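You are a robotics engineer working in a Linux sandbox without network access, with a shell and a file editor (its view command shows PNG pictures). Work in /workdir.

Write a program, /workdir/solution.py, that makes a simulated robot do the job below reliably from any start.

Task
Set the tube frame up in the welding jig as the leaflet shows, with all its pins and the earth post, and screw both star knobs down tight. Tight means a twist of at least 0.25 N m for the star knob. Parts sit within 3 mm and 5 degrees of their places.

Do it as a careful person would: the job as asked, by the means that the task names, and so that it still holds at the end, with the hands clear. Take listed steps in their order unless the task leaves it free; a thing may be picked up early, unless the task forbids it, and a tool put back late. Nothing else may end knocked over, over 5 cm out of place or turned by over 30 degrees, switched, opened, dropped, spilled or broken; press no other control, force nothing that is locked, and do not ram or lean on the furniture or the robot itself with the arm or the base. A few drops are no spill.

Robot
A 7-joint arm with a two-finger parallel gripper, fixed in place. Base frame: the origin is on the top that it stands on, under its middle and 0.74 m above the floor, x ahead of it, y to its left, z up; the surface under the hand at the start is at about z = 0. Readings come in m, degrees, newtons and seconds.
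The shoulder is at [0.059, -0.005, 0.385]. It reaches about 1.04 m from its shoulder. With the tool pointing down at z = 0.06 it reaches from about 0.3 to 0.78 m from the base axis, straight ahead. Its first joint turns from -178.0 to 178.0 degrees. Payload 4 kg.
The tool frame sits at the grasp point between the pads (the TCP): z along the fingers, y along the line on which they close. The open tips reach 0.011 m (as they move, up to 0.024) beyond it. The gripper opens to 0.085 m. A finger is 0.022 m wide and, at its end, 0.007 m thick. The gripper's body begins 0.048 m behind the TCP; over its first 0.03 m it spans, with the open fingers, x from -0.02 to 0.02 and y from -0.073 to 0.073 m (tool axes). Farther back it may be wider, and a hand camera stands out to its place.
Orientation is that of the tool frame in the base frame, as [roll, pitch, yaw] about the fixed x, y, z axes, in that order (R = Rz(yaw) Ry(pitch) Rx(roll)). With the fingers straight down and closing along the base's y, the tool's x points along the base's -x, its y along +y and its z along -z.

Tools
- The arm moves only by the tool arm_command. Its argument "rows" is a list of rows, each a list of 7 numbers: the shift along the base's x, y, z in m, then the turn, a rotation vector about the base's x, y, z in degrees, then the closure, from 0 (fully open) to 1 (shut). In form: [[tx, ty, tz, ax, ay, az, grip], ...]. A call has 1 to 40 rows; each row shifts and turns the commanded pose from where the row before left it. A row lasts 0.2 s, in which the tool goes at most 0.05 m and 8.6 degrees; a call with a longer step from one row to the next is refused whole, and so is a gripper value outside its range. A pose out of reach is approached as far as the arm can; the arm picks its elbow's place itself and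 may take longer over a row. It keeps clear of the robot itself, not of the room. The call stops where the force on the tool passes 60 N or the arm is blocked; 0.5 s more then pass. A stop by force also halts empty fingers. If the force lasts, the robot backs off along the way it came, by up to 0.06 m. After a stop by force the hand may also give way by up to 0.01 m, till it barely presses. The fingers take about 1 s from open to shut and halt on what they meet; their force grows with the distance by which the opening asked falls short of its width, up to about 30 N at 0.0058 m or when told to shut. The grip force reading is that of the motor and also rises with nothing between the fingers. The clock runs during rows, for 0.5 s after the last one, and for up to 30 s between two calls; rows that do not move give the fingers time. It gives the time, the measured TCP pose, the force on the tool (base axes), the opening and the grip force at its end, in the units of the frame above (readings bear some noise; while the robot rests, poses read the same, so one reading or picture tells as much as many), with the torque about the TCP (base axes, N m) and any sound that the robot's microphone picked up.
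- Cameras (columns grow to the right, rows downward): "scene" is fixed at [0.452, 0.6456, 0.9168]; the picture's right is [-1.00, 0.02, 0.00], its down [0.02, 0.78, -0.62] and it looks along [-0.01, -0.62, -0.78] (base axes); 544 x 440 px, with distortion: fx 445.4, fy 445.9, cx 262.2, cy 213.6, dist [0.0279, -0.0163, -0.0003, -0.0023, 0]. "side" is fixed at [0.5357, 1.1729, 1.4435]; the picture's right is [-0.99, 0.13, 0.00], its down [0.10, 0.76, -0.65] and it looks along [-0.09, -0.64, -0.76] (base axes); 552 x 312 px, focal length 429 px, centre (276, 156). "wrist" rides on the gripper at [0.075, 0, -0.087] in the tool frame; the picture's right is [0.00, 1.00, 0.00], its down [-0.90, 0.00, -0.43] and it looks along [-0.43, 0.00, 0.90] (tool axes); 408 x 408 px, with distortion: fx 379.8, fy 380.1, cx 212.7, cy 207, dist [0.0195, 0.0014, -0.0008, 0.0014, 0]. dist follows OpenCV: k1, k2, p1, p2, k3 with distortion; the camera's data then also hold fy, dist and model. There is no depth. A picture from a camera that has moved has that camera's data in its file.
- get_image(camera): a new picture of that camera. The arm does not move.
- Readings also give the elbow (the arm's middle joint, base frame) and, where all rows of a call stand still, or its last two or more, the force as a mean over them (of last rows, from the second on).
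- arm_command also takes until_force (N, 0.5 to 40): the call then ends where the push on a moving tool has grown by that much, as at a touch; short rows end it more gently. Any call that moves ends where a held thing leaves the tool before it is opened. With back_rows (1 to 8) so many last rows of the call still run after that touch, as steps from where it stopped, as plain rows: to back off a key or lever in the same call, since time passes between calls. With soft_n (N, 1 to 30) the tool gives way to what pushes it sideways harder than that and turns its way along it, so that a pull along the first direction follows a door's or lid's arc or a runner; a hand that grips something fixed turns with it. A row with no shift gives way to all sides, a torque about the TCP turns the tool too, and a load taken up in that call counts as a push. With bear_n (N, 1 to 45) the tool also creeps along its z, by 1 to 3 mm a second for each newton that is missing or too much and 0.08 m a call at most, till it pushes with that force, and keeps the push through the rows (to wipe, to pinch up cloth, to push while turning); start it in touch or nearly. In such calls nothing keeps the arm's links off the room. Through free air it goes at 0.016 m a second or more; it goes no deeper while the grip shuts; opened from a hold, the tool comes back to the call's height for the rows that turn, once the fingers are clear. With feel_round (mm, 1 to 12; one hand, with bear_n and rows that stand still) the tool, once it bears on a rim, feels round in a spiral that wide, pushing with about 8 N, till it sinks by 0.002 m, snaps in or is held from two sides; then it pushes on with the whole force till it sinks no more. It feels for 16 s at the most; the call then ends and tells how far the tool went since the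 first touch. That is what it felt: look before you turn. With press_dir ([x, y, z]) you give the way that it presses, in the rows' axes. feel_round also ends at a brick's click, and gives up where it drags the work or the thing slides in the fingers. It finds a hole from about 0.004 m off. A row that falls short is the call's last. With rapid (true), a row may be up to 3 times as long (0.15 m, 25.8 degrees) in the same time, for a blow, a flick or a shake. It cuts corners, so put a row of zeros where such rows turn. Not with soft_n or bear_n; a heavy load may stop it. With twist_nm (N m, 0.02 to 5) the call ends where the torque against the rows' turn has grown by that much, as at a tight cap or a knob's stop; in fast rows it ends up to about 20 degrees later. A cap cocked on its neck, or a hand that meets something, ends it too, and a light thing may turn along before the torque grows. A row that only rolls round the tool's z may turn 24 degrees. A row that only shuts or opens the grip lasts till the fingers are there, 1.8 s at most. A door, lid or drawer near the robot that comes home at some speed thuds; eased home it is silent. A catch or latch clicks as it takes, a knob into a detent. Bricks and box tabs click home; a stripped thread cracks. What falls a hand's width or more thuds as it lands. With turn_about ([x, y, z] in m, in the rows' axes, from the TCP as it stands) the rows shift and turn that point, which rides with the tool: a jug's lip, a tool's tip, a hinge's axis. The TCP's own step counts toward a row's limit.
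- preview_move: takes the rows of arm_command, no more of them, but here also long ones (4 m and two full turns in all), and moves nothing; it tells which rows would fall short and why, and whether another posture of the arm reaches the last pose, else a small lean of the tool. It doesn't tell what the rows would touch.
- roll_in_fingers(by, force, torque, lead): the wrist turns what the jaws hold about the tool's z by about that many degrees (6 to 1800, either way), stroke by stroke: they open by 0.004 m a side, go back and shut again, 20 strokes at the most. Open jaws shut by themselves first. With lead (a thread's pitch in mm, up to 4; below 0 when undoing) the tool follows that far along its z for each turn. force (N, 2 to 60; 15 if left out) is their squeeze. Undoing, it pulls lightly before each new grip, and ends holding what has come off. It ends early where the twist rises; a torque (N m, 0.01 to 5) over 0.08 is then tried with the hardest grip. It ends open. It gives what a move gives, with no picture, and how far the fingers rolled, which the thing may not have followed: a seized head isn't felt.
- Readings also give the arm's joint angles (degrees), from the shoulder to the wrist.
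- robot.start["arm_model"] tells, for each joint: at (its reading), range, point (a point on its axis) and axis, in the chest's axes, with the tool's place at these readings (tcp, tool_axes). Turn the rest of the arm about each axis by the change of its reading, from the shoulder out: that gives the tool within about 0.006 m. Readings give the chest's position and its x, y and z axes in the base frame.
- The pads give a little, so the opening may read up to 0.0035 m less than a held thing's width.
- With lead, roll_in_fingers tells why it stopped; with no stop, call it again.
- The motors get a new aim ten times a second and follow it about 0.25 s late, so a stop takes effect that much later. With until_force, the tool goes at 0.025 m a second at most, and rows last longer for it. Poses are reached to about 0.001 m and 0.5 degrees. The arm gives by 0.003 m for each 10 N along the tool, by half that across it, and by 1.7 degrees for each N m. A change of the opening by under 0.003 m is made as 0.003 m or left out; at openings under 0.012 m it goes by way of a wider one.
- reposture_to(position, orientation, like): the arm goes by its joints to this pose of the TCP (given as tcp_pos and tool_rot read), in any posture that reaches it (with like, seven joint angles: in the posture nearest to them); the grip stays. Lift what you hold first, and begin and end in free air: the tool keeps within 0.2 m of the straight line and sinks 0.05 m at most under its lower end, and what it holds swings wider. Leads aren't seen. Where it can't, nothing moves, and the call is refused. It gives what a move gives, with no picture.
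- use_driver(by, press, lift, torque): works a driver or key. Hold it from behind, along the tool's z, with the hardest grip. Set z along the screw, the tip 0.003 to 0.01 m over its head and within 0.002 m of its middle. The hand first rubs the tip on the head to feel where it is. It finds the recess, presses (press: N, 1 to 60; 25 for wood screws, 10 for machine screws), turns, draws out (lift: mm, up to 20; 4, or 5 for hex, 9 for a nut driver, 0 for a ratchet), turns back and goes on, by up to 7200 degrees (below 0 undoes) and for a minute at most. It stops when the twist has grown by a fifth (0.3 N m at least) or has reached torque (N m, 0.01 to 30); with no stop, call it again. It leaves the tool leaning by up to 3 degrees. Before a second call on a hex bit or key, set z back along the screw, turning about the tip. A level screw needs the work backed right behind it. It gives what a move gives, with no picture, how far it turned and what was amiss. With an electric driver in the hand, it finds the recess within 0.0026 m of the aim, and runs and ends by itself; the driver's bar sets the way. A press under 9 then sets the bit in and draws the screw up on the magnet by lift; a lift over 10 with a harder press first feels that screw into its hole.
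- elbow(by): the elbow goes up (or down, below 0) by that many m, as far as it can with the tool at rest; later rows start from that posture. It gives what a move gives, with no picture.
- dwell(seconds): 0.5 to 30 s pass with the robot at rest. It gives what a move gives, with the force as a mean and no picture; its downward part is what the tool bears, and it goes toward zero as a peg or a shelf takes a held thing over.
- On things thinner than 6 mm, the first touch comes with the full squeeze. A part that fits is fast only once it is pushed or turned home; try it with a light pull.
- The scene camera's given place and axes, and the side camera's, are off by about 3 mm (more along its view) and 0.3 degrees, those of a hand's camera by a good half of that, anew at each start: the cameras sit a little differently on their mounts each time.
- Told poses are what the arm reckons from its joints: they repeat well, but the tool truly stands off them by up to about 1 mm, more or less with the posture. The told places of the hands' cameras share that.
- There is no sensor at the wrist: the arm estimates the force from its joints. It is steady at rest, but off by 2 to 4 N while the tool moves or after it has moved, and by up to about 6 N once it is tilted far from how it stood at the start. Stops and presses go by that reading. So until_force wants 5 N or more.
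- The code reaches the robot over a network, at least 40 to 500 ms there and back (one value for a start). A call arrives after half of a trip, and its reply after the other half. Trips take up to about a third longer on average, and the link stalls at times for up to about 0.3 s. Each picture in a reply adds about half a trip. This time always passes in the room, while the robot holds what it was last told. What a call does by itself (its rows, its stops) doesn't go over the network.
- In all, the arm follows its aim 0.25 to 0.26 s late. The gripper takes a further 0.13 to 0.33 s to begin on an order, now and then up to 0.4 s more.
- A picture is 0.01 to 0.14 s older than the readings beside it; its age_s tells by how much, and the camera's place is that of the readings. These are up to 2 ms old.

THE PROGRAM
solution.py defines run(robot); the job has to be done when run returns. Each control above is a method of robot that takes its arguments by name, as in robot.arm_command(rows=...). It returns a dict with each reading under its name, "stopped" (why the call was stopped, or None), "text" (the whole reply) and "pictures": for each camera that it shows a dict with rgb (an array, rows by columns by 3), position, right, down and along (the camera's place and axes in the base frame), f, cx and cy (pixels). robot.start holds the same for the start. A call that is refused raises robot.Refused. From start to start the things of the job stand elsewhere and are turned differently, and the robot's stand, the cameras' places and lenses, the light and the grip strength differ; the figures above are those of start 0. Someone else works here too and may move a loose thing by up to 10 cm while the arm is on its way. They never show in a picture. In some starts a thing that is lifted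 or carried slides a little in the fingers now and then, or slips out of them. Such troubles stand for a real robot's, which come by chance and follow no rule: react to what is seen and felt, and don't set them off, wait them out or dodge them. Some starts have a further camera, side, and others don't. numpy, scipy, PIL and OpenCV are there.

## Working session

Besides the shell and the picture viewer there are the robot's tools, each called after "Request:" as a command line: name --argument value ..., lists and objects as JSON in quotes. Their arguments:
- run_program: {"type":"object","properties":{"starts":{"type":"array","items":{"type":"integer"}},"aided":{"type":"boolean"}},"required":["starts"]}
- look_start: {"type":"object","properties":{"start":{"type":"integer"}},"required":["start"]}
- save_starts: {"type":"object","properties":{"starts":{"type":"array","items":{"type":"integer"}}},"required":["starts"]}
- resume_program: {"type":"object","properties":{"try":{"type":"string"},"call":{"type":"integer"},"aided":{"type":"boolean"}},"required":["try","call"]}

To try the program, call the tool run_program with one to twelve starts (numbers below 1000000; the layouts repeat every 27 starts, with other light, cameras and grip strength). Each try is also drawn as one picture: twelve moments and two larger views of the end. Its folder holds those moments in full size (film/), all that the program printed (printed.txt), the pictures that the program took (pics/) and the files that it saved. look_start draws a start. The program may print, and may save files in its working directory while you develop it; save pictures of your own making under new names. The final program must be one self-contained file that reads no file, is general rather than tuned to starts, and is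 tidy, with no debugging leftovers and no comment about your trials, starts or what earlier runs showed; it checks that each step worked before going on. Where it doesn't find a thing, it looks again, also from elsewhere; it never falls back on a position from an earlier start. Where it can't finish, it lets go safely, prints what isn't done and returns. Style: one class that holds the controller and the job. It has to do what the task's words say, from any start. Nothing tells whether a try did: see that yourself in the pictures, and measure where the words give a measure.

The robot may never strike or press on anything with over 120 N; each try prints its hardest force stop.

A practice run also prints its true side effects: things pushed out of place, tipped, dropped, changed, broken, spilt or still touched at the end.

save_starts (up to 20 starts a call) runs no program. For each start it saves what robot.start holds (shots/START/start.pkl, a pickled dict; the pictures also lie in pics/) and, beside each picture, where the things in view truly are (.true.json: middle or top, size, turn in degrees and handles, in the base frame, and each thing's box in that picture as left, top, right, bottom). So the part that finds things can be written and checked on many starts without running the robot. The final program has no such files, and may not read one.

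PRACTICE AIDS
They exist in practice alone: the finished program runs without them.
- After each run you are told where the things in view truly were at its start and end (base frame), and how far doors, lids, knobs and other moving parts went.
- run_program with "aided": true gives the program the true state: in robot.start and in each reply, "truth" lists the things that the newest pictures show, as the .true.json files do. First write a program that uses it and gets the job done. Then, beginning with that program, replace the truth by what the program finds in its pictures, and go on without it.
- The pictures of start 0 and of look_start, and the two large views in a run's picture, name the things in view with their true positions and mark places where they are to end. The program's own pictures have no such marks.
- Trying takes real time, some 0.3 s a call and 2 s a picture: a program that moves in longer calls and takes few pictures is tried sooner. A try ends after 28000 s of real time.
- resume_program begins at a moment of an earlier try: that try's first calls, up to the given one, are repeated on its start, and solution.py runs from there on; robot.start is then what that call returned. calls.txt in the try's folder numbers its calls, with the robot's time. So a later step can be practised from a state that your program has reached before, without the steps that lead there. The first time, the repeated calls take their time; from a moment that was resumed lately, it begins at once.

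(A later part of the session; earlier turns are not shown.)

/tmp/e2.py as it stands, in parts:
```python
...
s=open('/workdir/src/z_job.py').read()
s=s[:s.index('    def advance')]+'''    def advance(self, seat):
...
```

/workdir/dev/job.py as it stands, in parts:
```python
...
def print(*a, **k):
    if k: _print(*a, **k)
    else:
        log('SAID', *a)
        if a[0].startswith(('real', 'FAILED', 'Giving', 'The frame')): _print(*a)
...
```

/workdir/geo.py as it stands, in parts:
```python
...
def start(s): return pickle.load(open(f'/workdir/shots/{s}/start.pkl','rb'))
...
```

View /workdir/runs/049_start260/film.png

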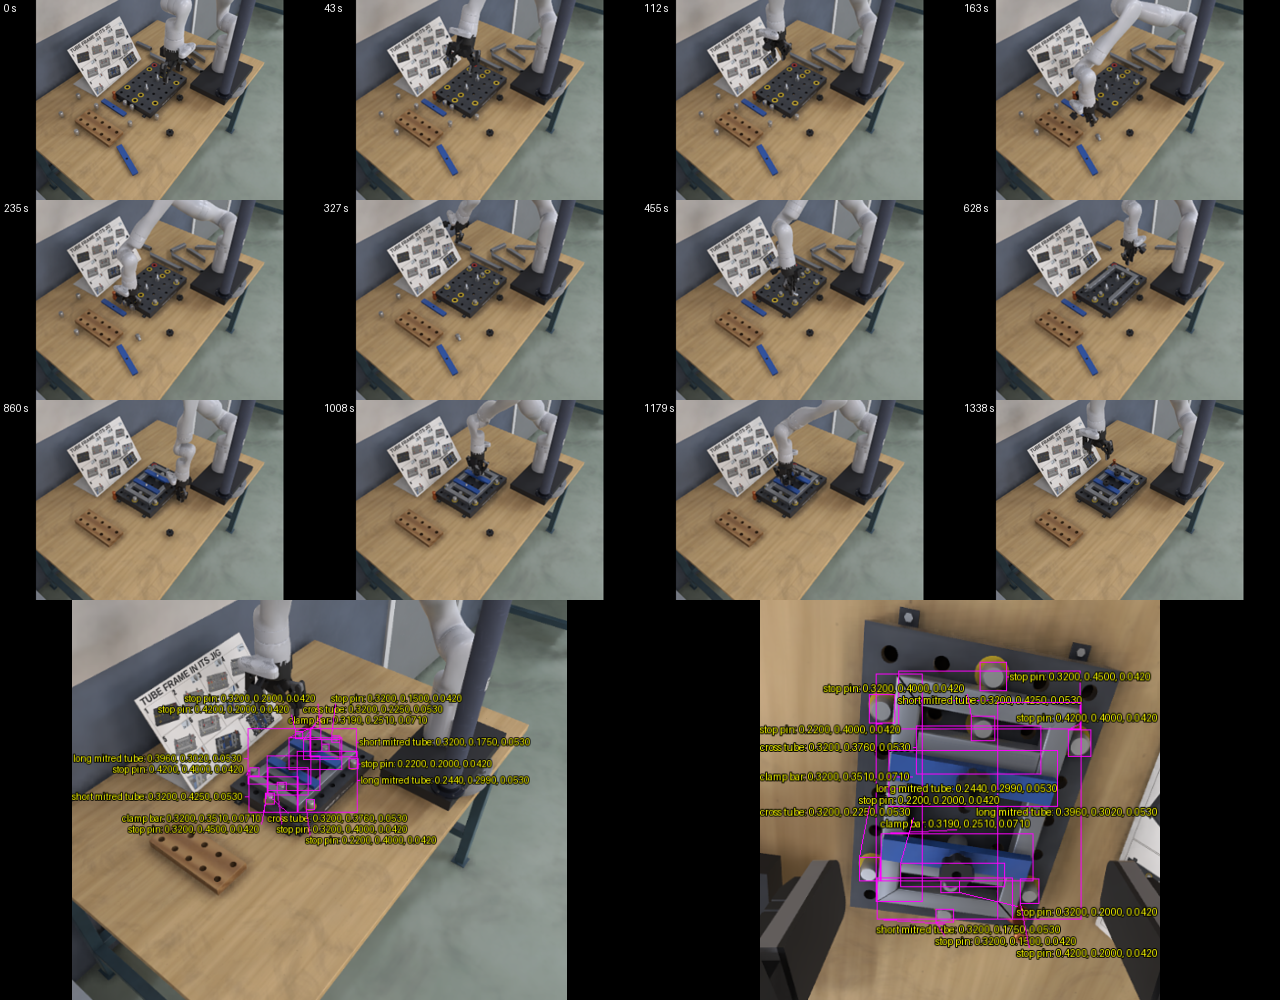

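```bash
cd /workdir && grep -n "^KNOB_GAP\|^WRIST_GIVE\|^TIGHTENING\|KNOB_GAP =" final_1530.py; grep -n "def set_gap" -A10 final_1530.py; grep -n "def knob_grip" -A8 final_1530.py; python - <<'E'
rows=[l.split() for l in open('runs/049_start248/calls.txt') if l[0].isdigit()]
t=[(int(r[0]),float(r[1]),r[3]) for r in rows]
long=[i for i in range(1,len(t)) if t[i][2]=='arm_command' and 6.5<t[i][1]-t[i-1][1]<8.5]
print([t[i][0] for i in long][-40:])
E
cat > probe.py <<'E'
import numpy as np
from scipy.spatial.transform import Rotation as R


def run(robot):
    first = R.from_euler("xyz", robot.start["tool_rot"], degrees=True)

    def show(name, r):
        turn = (R.from_euler("xyz", r["tool_rot"], degrees=True) * first.inv()).as_rotvec(degrees=True)[2]
        print(name, "turn %.2f" % turn, "T", r["ft_torque"], "F", r["ft_force"], "gap", r["finger_gap"], r["tcp_pos"])

    show("start", robot.start)
    for _ in range(2):
        show("loaded", robot.dwell(seconds=2))
    show("open", robot.arm_command(rows=[[0, 0, 0, 0, 0, 0, 0.4]] * 3))
    for _ in range(2):
        show("free", robot.dwell(seconds=2))
    show("back", robot.arm_command(rows=[[0, 0, 0, 0, 0, 2, 0.4]] * 4))
    show("on", robot.arm_command(rows=[[0, 0, 0, 0, 0, -1, 0.4]] * 3))
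    show("free", robot.dwell(seconds=2))
    show("shut", robot.arm_command(rows=[[0, 0, 0, 0, 0, 0, 1]] * 6))
    for _ in range(4):
        robot.arm_command(rows=[[0, 0, 0, 0, 0, -1, 1]] * 2)
        show("twist", robot.dwell(seconds=1))
    show("open", robot.arm_command(rows=[[0, 0, 0, 0, 0, 0, 0.4]] * 3))
    show("free", robot.dwell(seconds=2))
E
cp probe.py solution.py
```

```text
118:TIGHTENING, WRIST_GIVE = 0.4, 1.7
119:FULL_GAP, KNOB_GAP = 0.0852, 0.047
613:    def set_gap(self, gap):
614-        self.closure = min(1.0, max(0.0, 1 - gap / FULL_GAP))
615-        self.command([self.aim])
616-
617-    # ------------------------------------------------------------------ pictures
618-
619-    @staticmethod
620-    def told_camera(picture):
621-        camera = pose(picture["position"])
622-        axes = np.array([picture["right"], picture["down"], picture["along"]]).T
623-        camera[:3, :3] = Rotation.from_matrix(axes).as_matrix()
1654:    def knob_grip(self, tilt):
1655-        width, _, (low,) = GRIPS["knob", "upright"]
1656-        return self.grip_pose(width * MM, low * MM, 0, tilt)
1657-
1658-    def plan_stroke(self, seated):
1659-        """The longest stroke that the arm can turn a seated knob by: first pose, angle, hand's tilt."""
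1660-        balls, solids = self.hand_balls(KNOB_GAP + 0.002), self.obstacles()
1661-        outward = bearing(seated[:3, 3] - self.shoulder)
1662-        for (lobes, tilt), middle in itertools.product(((5, 0), (3, 0), (2, -10), (2, -17), (1, -17)), (0, 40, -40)):
[312, 341, 407, 416, 588, 629, 674, 769, 773, 776, 779, 788, 791, 794, 797, 800, 803, 809, 812, 815, 818, 844, 848, 854, 857, 860, 863, 866, 872, 875, 878, 881, 884, 887, 890]
```

Request:
resume_program --try "049_start260" --call 538

```text
start 260: the program ran to its end; ended at 1296 s after 19 calls; force stops 0; side effects: none; picture: runs/050_start260/film.png
truly, at the start (base frame, m): short mitred tube middle [0.269, -0.249, 0.013], turned -146.0 degrees; long mitred tube middle [0.408, 0.056, 0.013], turned -1.0 degrees; cross tube middle [0.425, -0.123, 0.013], turned -105.0 degrees; clamp bar middle [0.398, 0.539, 0.006], turned -1.0 degrees; short mitred tube middle [0.284, -0.134, 0.013], turned 168.0 degrees; long mitred tube middle [0.291, -0.017, 0.013], turned -5.0 degrees; cross tube middle [0.627, 0.005, 0.013], turned 1.0 degrees; clamp bar middle [0.126, 0.732, 0.006], turned 159.0 degrees; stop pin middle [0.36, 0.488, 0.02], turned 73.0 degrees; stop pin middle [0.568, 0.75, 0.02], turned 155.0 degrees; stop pin middle [0.601, 0.608, 0.02], turned -101.0 degrees; stop pin middle [0.415, 0.777, 0.02], turned -8.0 degrees; stop pin middle [0.466, 0.599, 0.02], turned -153.0 degrees; stop pin middle [0.243, 0.577, 0.02], turned 128.0 degrees; stop pin middle [0.163, 0.46, 0.02], turned 56.0 degrees; stop pin middle [0.31, 0.488, 0.02], turned -122.0 degrees
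truly, at the end (base frame, m): short mitred tube middle [0.32, 0.425, 0.053], turned 180.0 degrees; long mitred tube middle [0.396, 0.302, 0.053], turned 90.0 degrees; cross tube middle [0.32, 0.376, 0.053], turned 0.0 degrees; clamp bar middle [0.319, 0.251, 0.071], turned 0.0 degrees; short mitred tube middle [0.32, 0.175, 0.053], turned 0.0 degrees; long mitred tube middle [0.244, 0.299, 0.053], turned -90.0 degrees; cross tube middle [0.32, 0.225, 0.053], turned 0.0 degrees; clamp bar middle [0.32, 0.351, 0.071], turned 180.0 degrees; stop pin middle [0.42, 0.4, 0.042], turned 28.0 degrees; stop pin middle [0.32, 0.4, 0.042], turned 171.0 degrees; stop pin middle [0.32, 0.15, 0.042], turned 109.0 degrees; stop pin middle [0.32, 0.2, 0.042], turned 22.0 degrees; stop pin middle [0.22, 0.4, 0.042], turned -104.0 degrees; stop pin middle [0.32, 0.45, 0.042], turned -151.0 degrees; stop pin middle [0.22, 0.2, 0.042], turned -53.0 degrees; stop pin middle [0.42, 0.2, 0.042], turned 178.0 degrees
start turn 0.00 T [0.08, 0.55, 0.03] F [1.8, 0.4, 0.0] gap 0.038 [0.32, 0.3505, 0.1119]
loaded turn -0.50 T [0.0, 0.2, 0.04] F [0.3, -1.5, 1.3] gap 0.038 [0.32, 0.3505, 0.1117]
loaded turn -0.50 T [0.03, 0.01, -0.2] F [0.7, -1.2, 0.0] gap 0.038 [0.32, 0.3505, 0.1116]
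open turn -0.50 T [0.0, 0.41, -0.18] F [1.8, -0.2, -0.1] gap 0.0508 [0.32, 0.3505, 0.1116]
free turn -0.50 T [0.01, 0.44, -0.18] F [1.8, -0.2, -0.1] gap 0.0508 [0.32, 0.3505, 0.1116]
free turn -0.50 T [0.01, 0.43, -0.2] F [1.8, -0.2, -0.1] gap 0.0508 [0.32, 0.3505, 0.1116]
back turn 7.30 T [-0.01, 0.4, -0.05] F [1.5, 0.1, -0.4] gap 0.0508 [0.32, 0.3507, 0.1119]
on turn 4.40 T [0.18, 0.35, 0.04] F [1.7, -1.0, -0.8] gap 0.0508 [0.3202, 0.3503, 0.1116]
free turn 4.40 T [0.18, 0.37, 0.04] F [1.7, -0.9, -0.9] gap 0.0508 [0.3202, 0.3504, 0.1117]
shut turn 4.60 T [0.25, -0.05, -0.03] F [1.1, -1.3, -0.7] gap 0.038 [0.3201, 0.3503, 0.1117]
twist turn 2.50 T [0.16, 0.66, 0.3] F [1.5, -0.2, -0.2] gap 0.038 [0.32, 0.3504, 0.1114]
twist turn 0.50 T [0.16, 0.75, 0.06] F [2.5, -0.7, -0.7] gap 0.038 [0.32, 0.3504, 0.1116]
twist turn -1.70 T [0.14, 0.75, 0.1] F [2.6, -0.8, -0.8] gap 0.038 [0.3201, 0.3505, 0.1119]
twist turn -3.60 T [0.19, 0.05, -0.02] F [1.3, -0.4, -0.6] gap 0.038 [0.3201, 0.3505, 0.1121]
open turn -3.60 T [0.05, 0.31, 0.05] F [1.5, -0.3, -1.0] gap 0.0508 [0.32, 0.3505, 0.1119]
free turn -3.60 T [0.05, 0.29, 0.06] F [1.5, -0.4, -1.0] gap 0.0508 [0.32, 0.3505, 0.112]
```

```bash
cd /workdir && cp final_1530.py solution.py && awk '$1>=886 && $1<=906' runs/049_start248/calls.txt; cat runs/050_*/printed.txt
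```

```text
886 2443.0 s arm_command
887 2450.8 s arm_command
888 2452.7 s arm_command
889 2454.3 s arm_command
890 2461.8 s arm_command
891 2463.1 s arm_command
892 2464.9 s arm_command
893 2468.0 s arm_command
894 2470.0 s arm_command
895 2471.9 s arm_command
896 2473.4 s arm_command
897 2475.6 s arm_command
898 2477.6 s arm_command
899 2485.5 s reposture_to
900 2485.9 s get_image
901 2491.5 s reposture_to
902 2492.0 s get_image
903 2495.9 s arm_command
904 2498.7 s reposture_to
905 2501.3 s reposture_to
906 2501.8 s get_image
start turn 0.00 T [0.08, 0.55, 0.03] F [1.8, 0.4, 0.0] gap 0.038 [0.32, 0.3505, 0.1119]
loaded turn -0.50 T [0.0, 0.2, 0.04] F [0.3, -1.5, 1.3] gap 0.038 [0.32, 0.3505, 0.1117]
loaded turn -0.50 T [0.03, 0.01, -0.2] F [0.7, -1.2, 0.0] gap 0.038 [0.32, 0.3505, 0.1116]
open turn -0.50 T [0.0, 0.41, -0.18] F [1.8, -0.2, -0.1] gap 0.0508 [0.32, 0.3505, 0.1116]
free turn -0.50 T [0.01, 0.44, -0.18] F [1.8, -0.2, -0.1] gap 0.0508 [0.32, 0.3505, 0.1116]
free turn -0.50 T [0.01, 0.43, -0.2] F [1.8, -0.2, -0.1] gap 0.0508 [0.32, 0.3505, 0.1116]
back turn 7.30 T [-0.01, 0.4, -0.05] F [1.5, 0.1, -0.4] gap 0.0508 [0.32, 0.3507, 0.1119]
on turn 4.40 T [0.18, 0.35, 0.04] F [1.7, -1.0, -0.8] gap 0.0508 [0.3202, 0.3503, 0.1116]
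free turn 4.40 T [0.18, 0.37, 0.04] F [1.7, -0.9, -0.9] gap 0.0508 [0.3202, 0.3504, 0.1117]
shut turn 4.60 T [0.25, -0.05, -0.03] F [1.1, -1.3, -0.7] gap 0.038 [0.3201, 0.3503, 0.1117]
twist turn 2.50 T [0.16, 0.66, 0.3] F [1.5, -0.2, -0.2] gap 0.038 [0.32, 0.3504, 0.1114]
twist turn 0.50 T [0.16, 0.75, 0.06] F [2.5, -0.7, -0.7] gap 0.038 [0.32, 0.3504, 0.1116]
twist turn -1.70 T [0.14, 0.75, 0.1] F [2.6, -0.8, -0.8] gap 0.038 [0.3201, 0.3505, 0.1119]
twist turn -3.60 T [0.19, 0.05, -0.02] F [1.3, -0.4, -0.6] gap 0.038 [0.3201, 0.3505, 0.1121]
open turn -3.60 T [0.05, 0.31, 0.05] F [1.5, -0.3, -1.0] gap 0.0508 [0.32, 0.3505, 0.1119]
free turn -3.60 T [0.05, 0.29, 0.06] F [1.5, -0.4, -1.0] gap 0.0508 [0.32, 0.3505, 0.112]
```

```bash
cd /workdir && cat > probe.py <<'E'
import numpy as np
from scipy.spatial.transform import Rotation as R


def run(robot):
    first = R.from_euler("xyz", robot.start["tool_rot"], degrees=True)
    aim = [0.0]

    def go(name, step, count, grip, **k):
        r = robot.arm_command(rows=[[0, 0, 0, 0, 0, step, grip]] * count, **k)
        aim[0] += step * count
        turn = (R.from_euler("xyz", r["tool_rot"], degrees=True) * first.inv()).as_rotvec(degrees=True)[2]
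        print(name, "aim %.0f lag %.2f" % (aim[0], turn - aim[0]), "Tz", r["ft_torque"][2], "gap", r["finger_gap"],
              "grip", r["gripper_force"], r["stopped"])

    go("open", 0, 4, 0.4)
    robot.get_image(camera="wrist")
    for _ in range(2):
        go("free", -1, 5, 0.4)
    go("back", 2, 7, 0.4)
    go("free", -1, 4, 0.4)
    go("shut", 0, 6, 1)
    for _ in range(5):
        go("twist", -1, 5, 1)
    go("open", 0, 4, 0.4)
    go("back", 3, 9, 0.4)
    go("free", -1, 2, 0.4)
    robot.get_image(camera="wrist")
    go("shut", 0, 6, 1)
    for _ in range(3):
        go("twist", -5, 5, 1)
    go("open", 0, 4, 0.4)
    go("back", 7, 11, 0.4)
    go("free", -1, 2, 0.4)
    robot.get_image(camera="wrist")
E
cp probe.py solution.py
```

```text
(no output)
```

Request:
resume_program --try "049_start260" --call 538

```text
start 260: the program ran to its end; ended at 1298 s after 24 calls; force stops 0; side effects: none; picture: runs/051_start260/film.png
truly, at the start (base frame, m): short mitred tube middle [0.269, -0.249, 0.013], turned -146.0 degrees; long mitred tube middle [0.408, 0.056, 0.013], turned -1.0 degrees; cross tube middle [0.425, -0.123, 0.013], turned -105.0 degrees; clamp bar middle [0.398, 0.539, 0.006], turned -1.0 degrees; short mitred tube middle [0.284, -0.134, 0.013], turned 168.0 degrees; long mitred tube middle [0.291, -0.017, 0.013], turned -5.0 degrees; cross tube middle [0.627, 0.005, 0.013], turned 1.0 degrees; clamp bar middle [0.126, 0.732, 0.006], turned 159.0 degrees; stop pin middle [0.36, 0.488, 0.02], turned 73.0 degrees; stop pin middle [0.568, 0.75, 0.02], turned 155.0 degrees; stop pin middle [0.601, 0.608, 0.02], turned -101.0 degrees; stop pin middle [0.415, 0.777, 0.02], turned -8.0 degrees; stop pin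 middle [0.466, 0.599, 0.02], turned -153.0 degrees; stop pin middle [0.243, 0.577, 0.02], turned 128.0 degrees; stop pin middle [0.163, 0.46, 0.02], turned 56.0 degrees; stop pin middle [0.31, 0.488, 0.02], turned -122.0 degrees
truly, at the end (base frame, m): short mitred tube middle [0.32, 0.425, 0.053], turned 180.0 degrees; long mitred tube middle [0.396, 0.302, 0.053], turned 90.0 degrees; cross tube middle [0.32, 0.376, 0.053], turned 0.0 degrees; clamp bar middle [0.319, 0.251, 0.071], turned 0.0 degrees; short mitred tube middle [0.32, 0.175, 0.053], turned 0.0 degrees; long mitred tube middle [0.244, 0.299, 0.053], turned -90.0 degrees; cross tube middle [0.32, 0.225, 0.053], turned 0.0 degrees; clamp bar middle [0.32, 0.351, 0.071], turned 180.0 degrees; stop pin middle [0.42, 0.4, 0.042], turned 28.0 degrees; stop pin middle [0.32, 0.4, 0.042], turned 171.0 degrees; stop pin middle [0.32, 0.15, 0.042], turned 109.0 degrees; stop pin middle [0.32, 0.2, 0.042], turned 22.0 degrees; stop pin middle [0.22, 0.4, 0.042], turned -104.0 degrees; stop pin middle [0.32, 0.45, 0.042], turned -151.0 degrees; stop pin middle [0.22, 0.2, 0.042], turned -53.0 degrees; copper earth post middle [0.438, 0.488, 0.031], turned 94.0 degrees
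open aim 0 lag -0.60 Tz -0.19 gap 0.0508 grip 0.1 None
free aim -5 lag -0.50 Tz -0.14 gap 0.0508 grip 0.1 None
free aim -10 lag -0.50 Tz -0.06 gap 0.0508 grip 0.0 None
back aim 4 lag -0.40 Tz -0.02 gap 0.0508 grip 0.0 None
free aim 0 lag -0.60 Tz 0.01 gap 0.0508 grip 0.1 None
shut aim 0 lag -0.60 Tz -0.02 gap 0.038 grip 34.0 None
twist aim -5 lag -0.20 Tz 0.28 gap 0.0375 grip 34.1 None
twist aim -10 lag 0.20 Tz 0.39 gap 0.0373 grip 34.9 None
twist aim -15 lag 0.50 Tz 0.6 gap 0.0375 grip 33.7 None
twist aim -20 lag 0.20 Tz 0.53 gap 0.038 grip 34.0 None
twist aim -25 lag 0.20 Tz 0.39 gap 0.038 grip 33.6 None
open aim -25 lag -0.40 Tz 0.01 gap 0.0508 grip 0.0 None
back aim 2 lag -0.60 Tz -0.06 gap 0.0508 grip 0.0 None
free aim 0 lag -0.60 Tz -0.04 gap 0.0508 grip 0.2 None
shut aim 0 lag -0.50 Tz -0.29 gap 0.038 grip 33.2 None
twist aim -25 lag 0.10 Tz 0.29 gap 0.038 grip 33.8 None
twist aim -50 lag -0.20 Tz 0.23 gap 0.038 grip 34.4 None
twist aim -75 lag 0.10 Tz 0.28 gap 0.0375 grip 33.8 None
open aim -75 lag -0.50 Tz 0.01 gap 0.0508 grip 0.0 None
back aim 2 lag -0.50 Tz -0.01 gap 0.0508 grip 0.0 None
free aim 0 lag -0.40 Tz -0.03 gap 0.0508 grip 0.1 None
```

```bash
cd /workdir && cp final_1530.py solution.py && python - <<'E'
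import glob, cv2, numpy as np
ps=sorted(glob.glob('runs/051_*/pics/*wrist.png'), key=lambda s:int(s.split('/')[-1].split('_')[0]))[-3:]
print(ps)
cv2.imwrite('v/a.png',np.hstack([cv2.resize((255*(cv2.imread(p)/255.)**0.6).astype('uint8')[170:408,90:330],None,fx=2.2,fy=2.2) for p in ps]))
E
```

```text
['runs/051_start260/pics/597_wrist.png', 'runs/051_start260/pics/611_wrist.png', 'runs/051_start260/pics/619_wrist.png']
```

View /workdir/v/a.png

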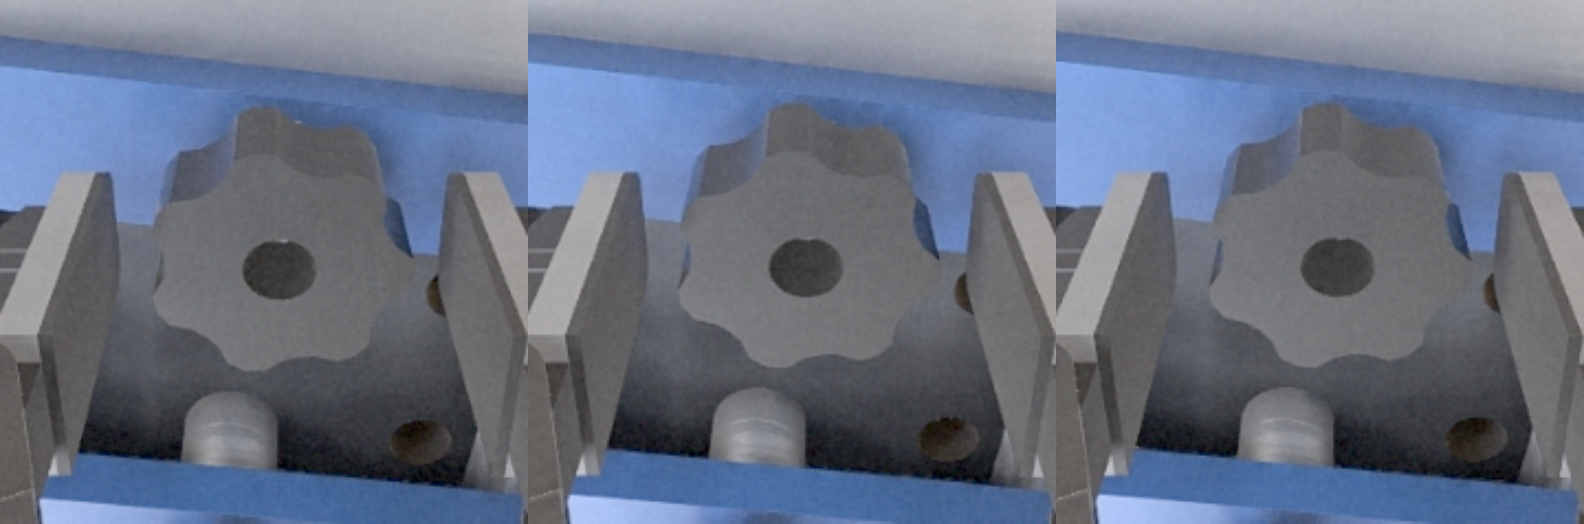

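```bash
cd /workdir && python - <<'E'
s=open('probe.py').read()
s=s[:s.index('    go("open", 0, 4, 0.4)')]+'''    go("open", 0, 4, 0.4)
    go("back", -2, 5, 0.4)
    for _ in range(2):
        go("free", 1, 5, 0.4)
    go("shut", 0, 6, 1)
    for _ in range(10):
        go("undo", 1, 4, 1)
    for _ in range(14):
        go("redo", -1, 4, 1)
    go("open", 0, 4, 0.4)
'''
open('probe.py','w').write(s)
E
cp probe.py solution.py
```

```text
(no output)
```

Request:
resume_program --try "049_start260" --call 538

```text
start 260: the program ran to its end; ended at 1307 s after 30 calls; force stops 0; side effects: none; picture: runs/052_start260/film.png
truly, at the start (base frame, m): short mitred tube middle [0.269, -0.249, 0.013], turned -146.0 degrees; long mitred tube middle [0.408, 0.056, 0.013], turned -1.0 degrees; cross tube middle [0.425, -0.123, 0.013], turned -105.0 degrees; clamp bar middle [0.398, 0.539, 0.006], turned -1.0 degrees; short mitred tube middle [0.284, -0.134, 0.013], turned 168.0 degrees; long mitred tube middle [0.291, -0.017, 0.013], turned -5.0 degrees; cross tube middle [0.627, 0.005, 0.013], turned 1.0 degrees; clamp bar middle [0.126, 0.732, 0.006], turned 159.0 degrees; stop pin middle [0.36, 0.488, 0.02], turned 73.0 degrees; stop pin middle [0.568, 0.75, 0.02], turned 155.0 degrees; stop pin middle [0.601, 0.608, 0.02], turned -101.0 degrees; stop pin middle [0.415, 0.777, 0.02], turned -8.0 degrees; stop pin middle [0.466, 0.599, 0.02], turned -153.0 degrees; stop pin middle [0.243, 0.577, 0.02], turned 128.0 degrees; stop pin middle [0.163, 0.46, 0.02], turned 56.0 degrees; stop pin middle [0.31, 0.488, 0.02], turned -122.0 degrees
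truly, at the end (base frame, m): short mitred tube middle [0.32, 0.425, 0.053], turned 180.0 degrees; long mitred tube middle [0.396, 0.302, 0.053], turned 90.0 degrees; cross tube middle [0.32, 0.376, 0.053], turned 0.0 degrees; clamp bar middle [0.319, 0.251, 0.071], turned 0.0 degrees; short mitred tube middle [0.32, 0.175, 0.053], turned 0.0 degrees; long mitred tube middle [0.244, 0.299, 0.053], turned -90.0 degrees; cross tube middle [0.32, 0.225, 0.053], turned 0.0 degrees; clamp bar middle [0.32, 0.351, 0.071], turned 180.0 degrees; stop pin middle [0.42, 0.4, 0.042], turned 28.0 degrees; stop pin middle [0.32, 0.4, 0.042], turned 171.0 degrees; stop pin middle [0.32, 0.15, 0.042], turned 109.0 degrees; stop pin middle [0.32, 0.2, 0.042], turned 22.0 degrees; stop pin middle [0.22, 0.4, 0.042], turned -104.0 degrees; stop pin middle [0.32, 0.45, 0.042], turned -151.0 degrees; stop pin middle [0.22, 0.2, 0.042], turned -53.0 degrees; copper earth post middle [0.438, 0.488, 0.031], turned 94.0 degrees
open aim 0 lag -0.60 Tz -0.19 gap 0.0508 grip 0.1 None
back aim -10 lag -0.60 Tz -0.11 gap 0.0508 grip 0.1 None
free aim -5 lag -0.50 Tz -0.06 gap 0.0508 grip 0.2 None
free aim 0 lag -0.70 Tz -0.02 gap 0.0508 grip 0.0 None
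shut aim 0 lag -0.80 Tz 0.22 gap 0.038 grip 34.0 None
undo aim 4 lag -1.10 Tz -0.37 gap 0.038 grip 34.0 None
undo aim 8 lag -1.20 Tz -0.14 gap 0.0375 grip 33.7 None
undo aim 12 lag -1.40 Tz -0.2 gap 0.0373 grip 33.8 None
undo aim 16 lag -1.50 Tz -0.35 gap 0.0373 grip 34.0 None
undo aim 20 lag -1.40 Tz -0.39 gap 0.0373 grip 33.6 None
undo aim 24 lag -1.30 Tz -0.25 gap 0.0373 grip 33.6 None
undo aim 28 lag -1.00 Tz -0.18 gap 0.0373 grip 33.8 None
undo aim 32 lag -1.10 Tz -0.12 gap 0.0375 grip 34.0 None
undo aim 36 lag -0.90 Tz -0.15 gap 0.0375 grip 34.3 None
undo aim 40 lag -1.00 Tz -0.24 gap 0.0375 grip 33.7 None
redo aim 36 lag -0.20 Tz 0.19 gap 0.0375 grip 33.3 None
redo aim 32 lag 0.10 Tz 0.21 gap 0.0373 grip 34.2 None
redo aim 28 lag -0.10 Tz 0.31 gap 0.0373 grip 33.4 None
redo aim 24 lag 0.10 Tz 0.35 gap 0.0373 grip 33.8 None
redo aim 20 lag 0.30 Tz 0.34 gap 0.0373 grip 34.0 None
redo aim 16 lag 0.20 Tz 0.37 gap 0.0373 grip 34.0 None
redo aim 12 lag 0.20 Tz 0.52 gap 0.0375 grip 33.8 None
redo aim 8 lag -0.10 Tz 0.36 gap 0.0375 grip 34.0 None
redo aim 4 lag 0.40 Tz 0.49 gap 0.0375 grip 34.2 None
redo aim 0 lag 0.20 Tz 0.36 gap 0.038 grip 34.1 None
redo aim -4 lag 0.00 Tz 0.22 gap 0.038 grip 33.8 None
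redo aim -8 lag -0.20 Tz 0.31 gap 0.0375 grip 33.8 None
redo aim -12 lag 0.10 Tz 0.2 gap 0.0375 grip 33.8 None
redo aim -16 lag 0.40 Tz 0.45 gap 0.0373 grip 33.8 None
open aim -16 lag -0.80 Tz -0.05 gap 0.0515 grip 0.1 None
```

```bash
cd /workdir && cp final_1530.py solution.py && cmp solution.py runs/049_start260/solution.py && echo "restored: same as the tried file"
```

```text
restored: same as the tried file
```

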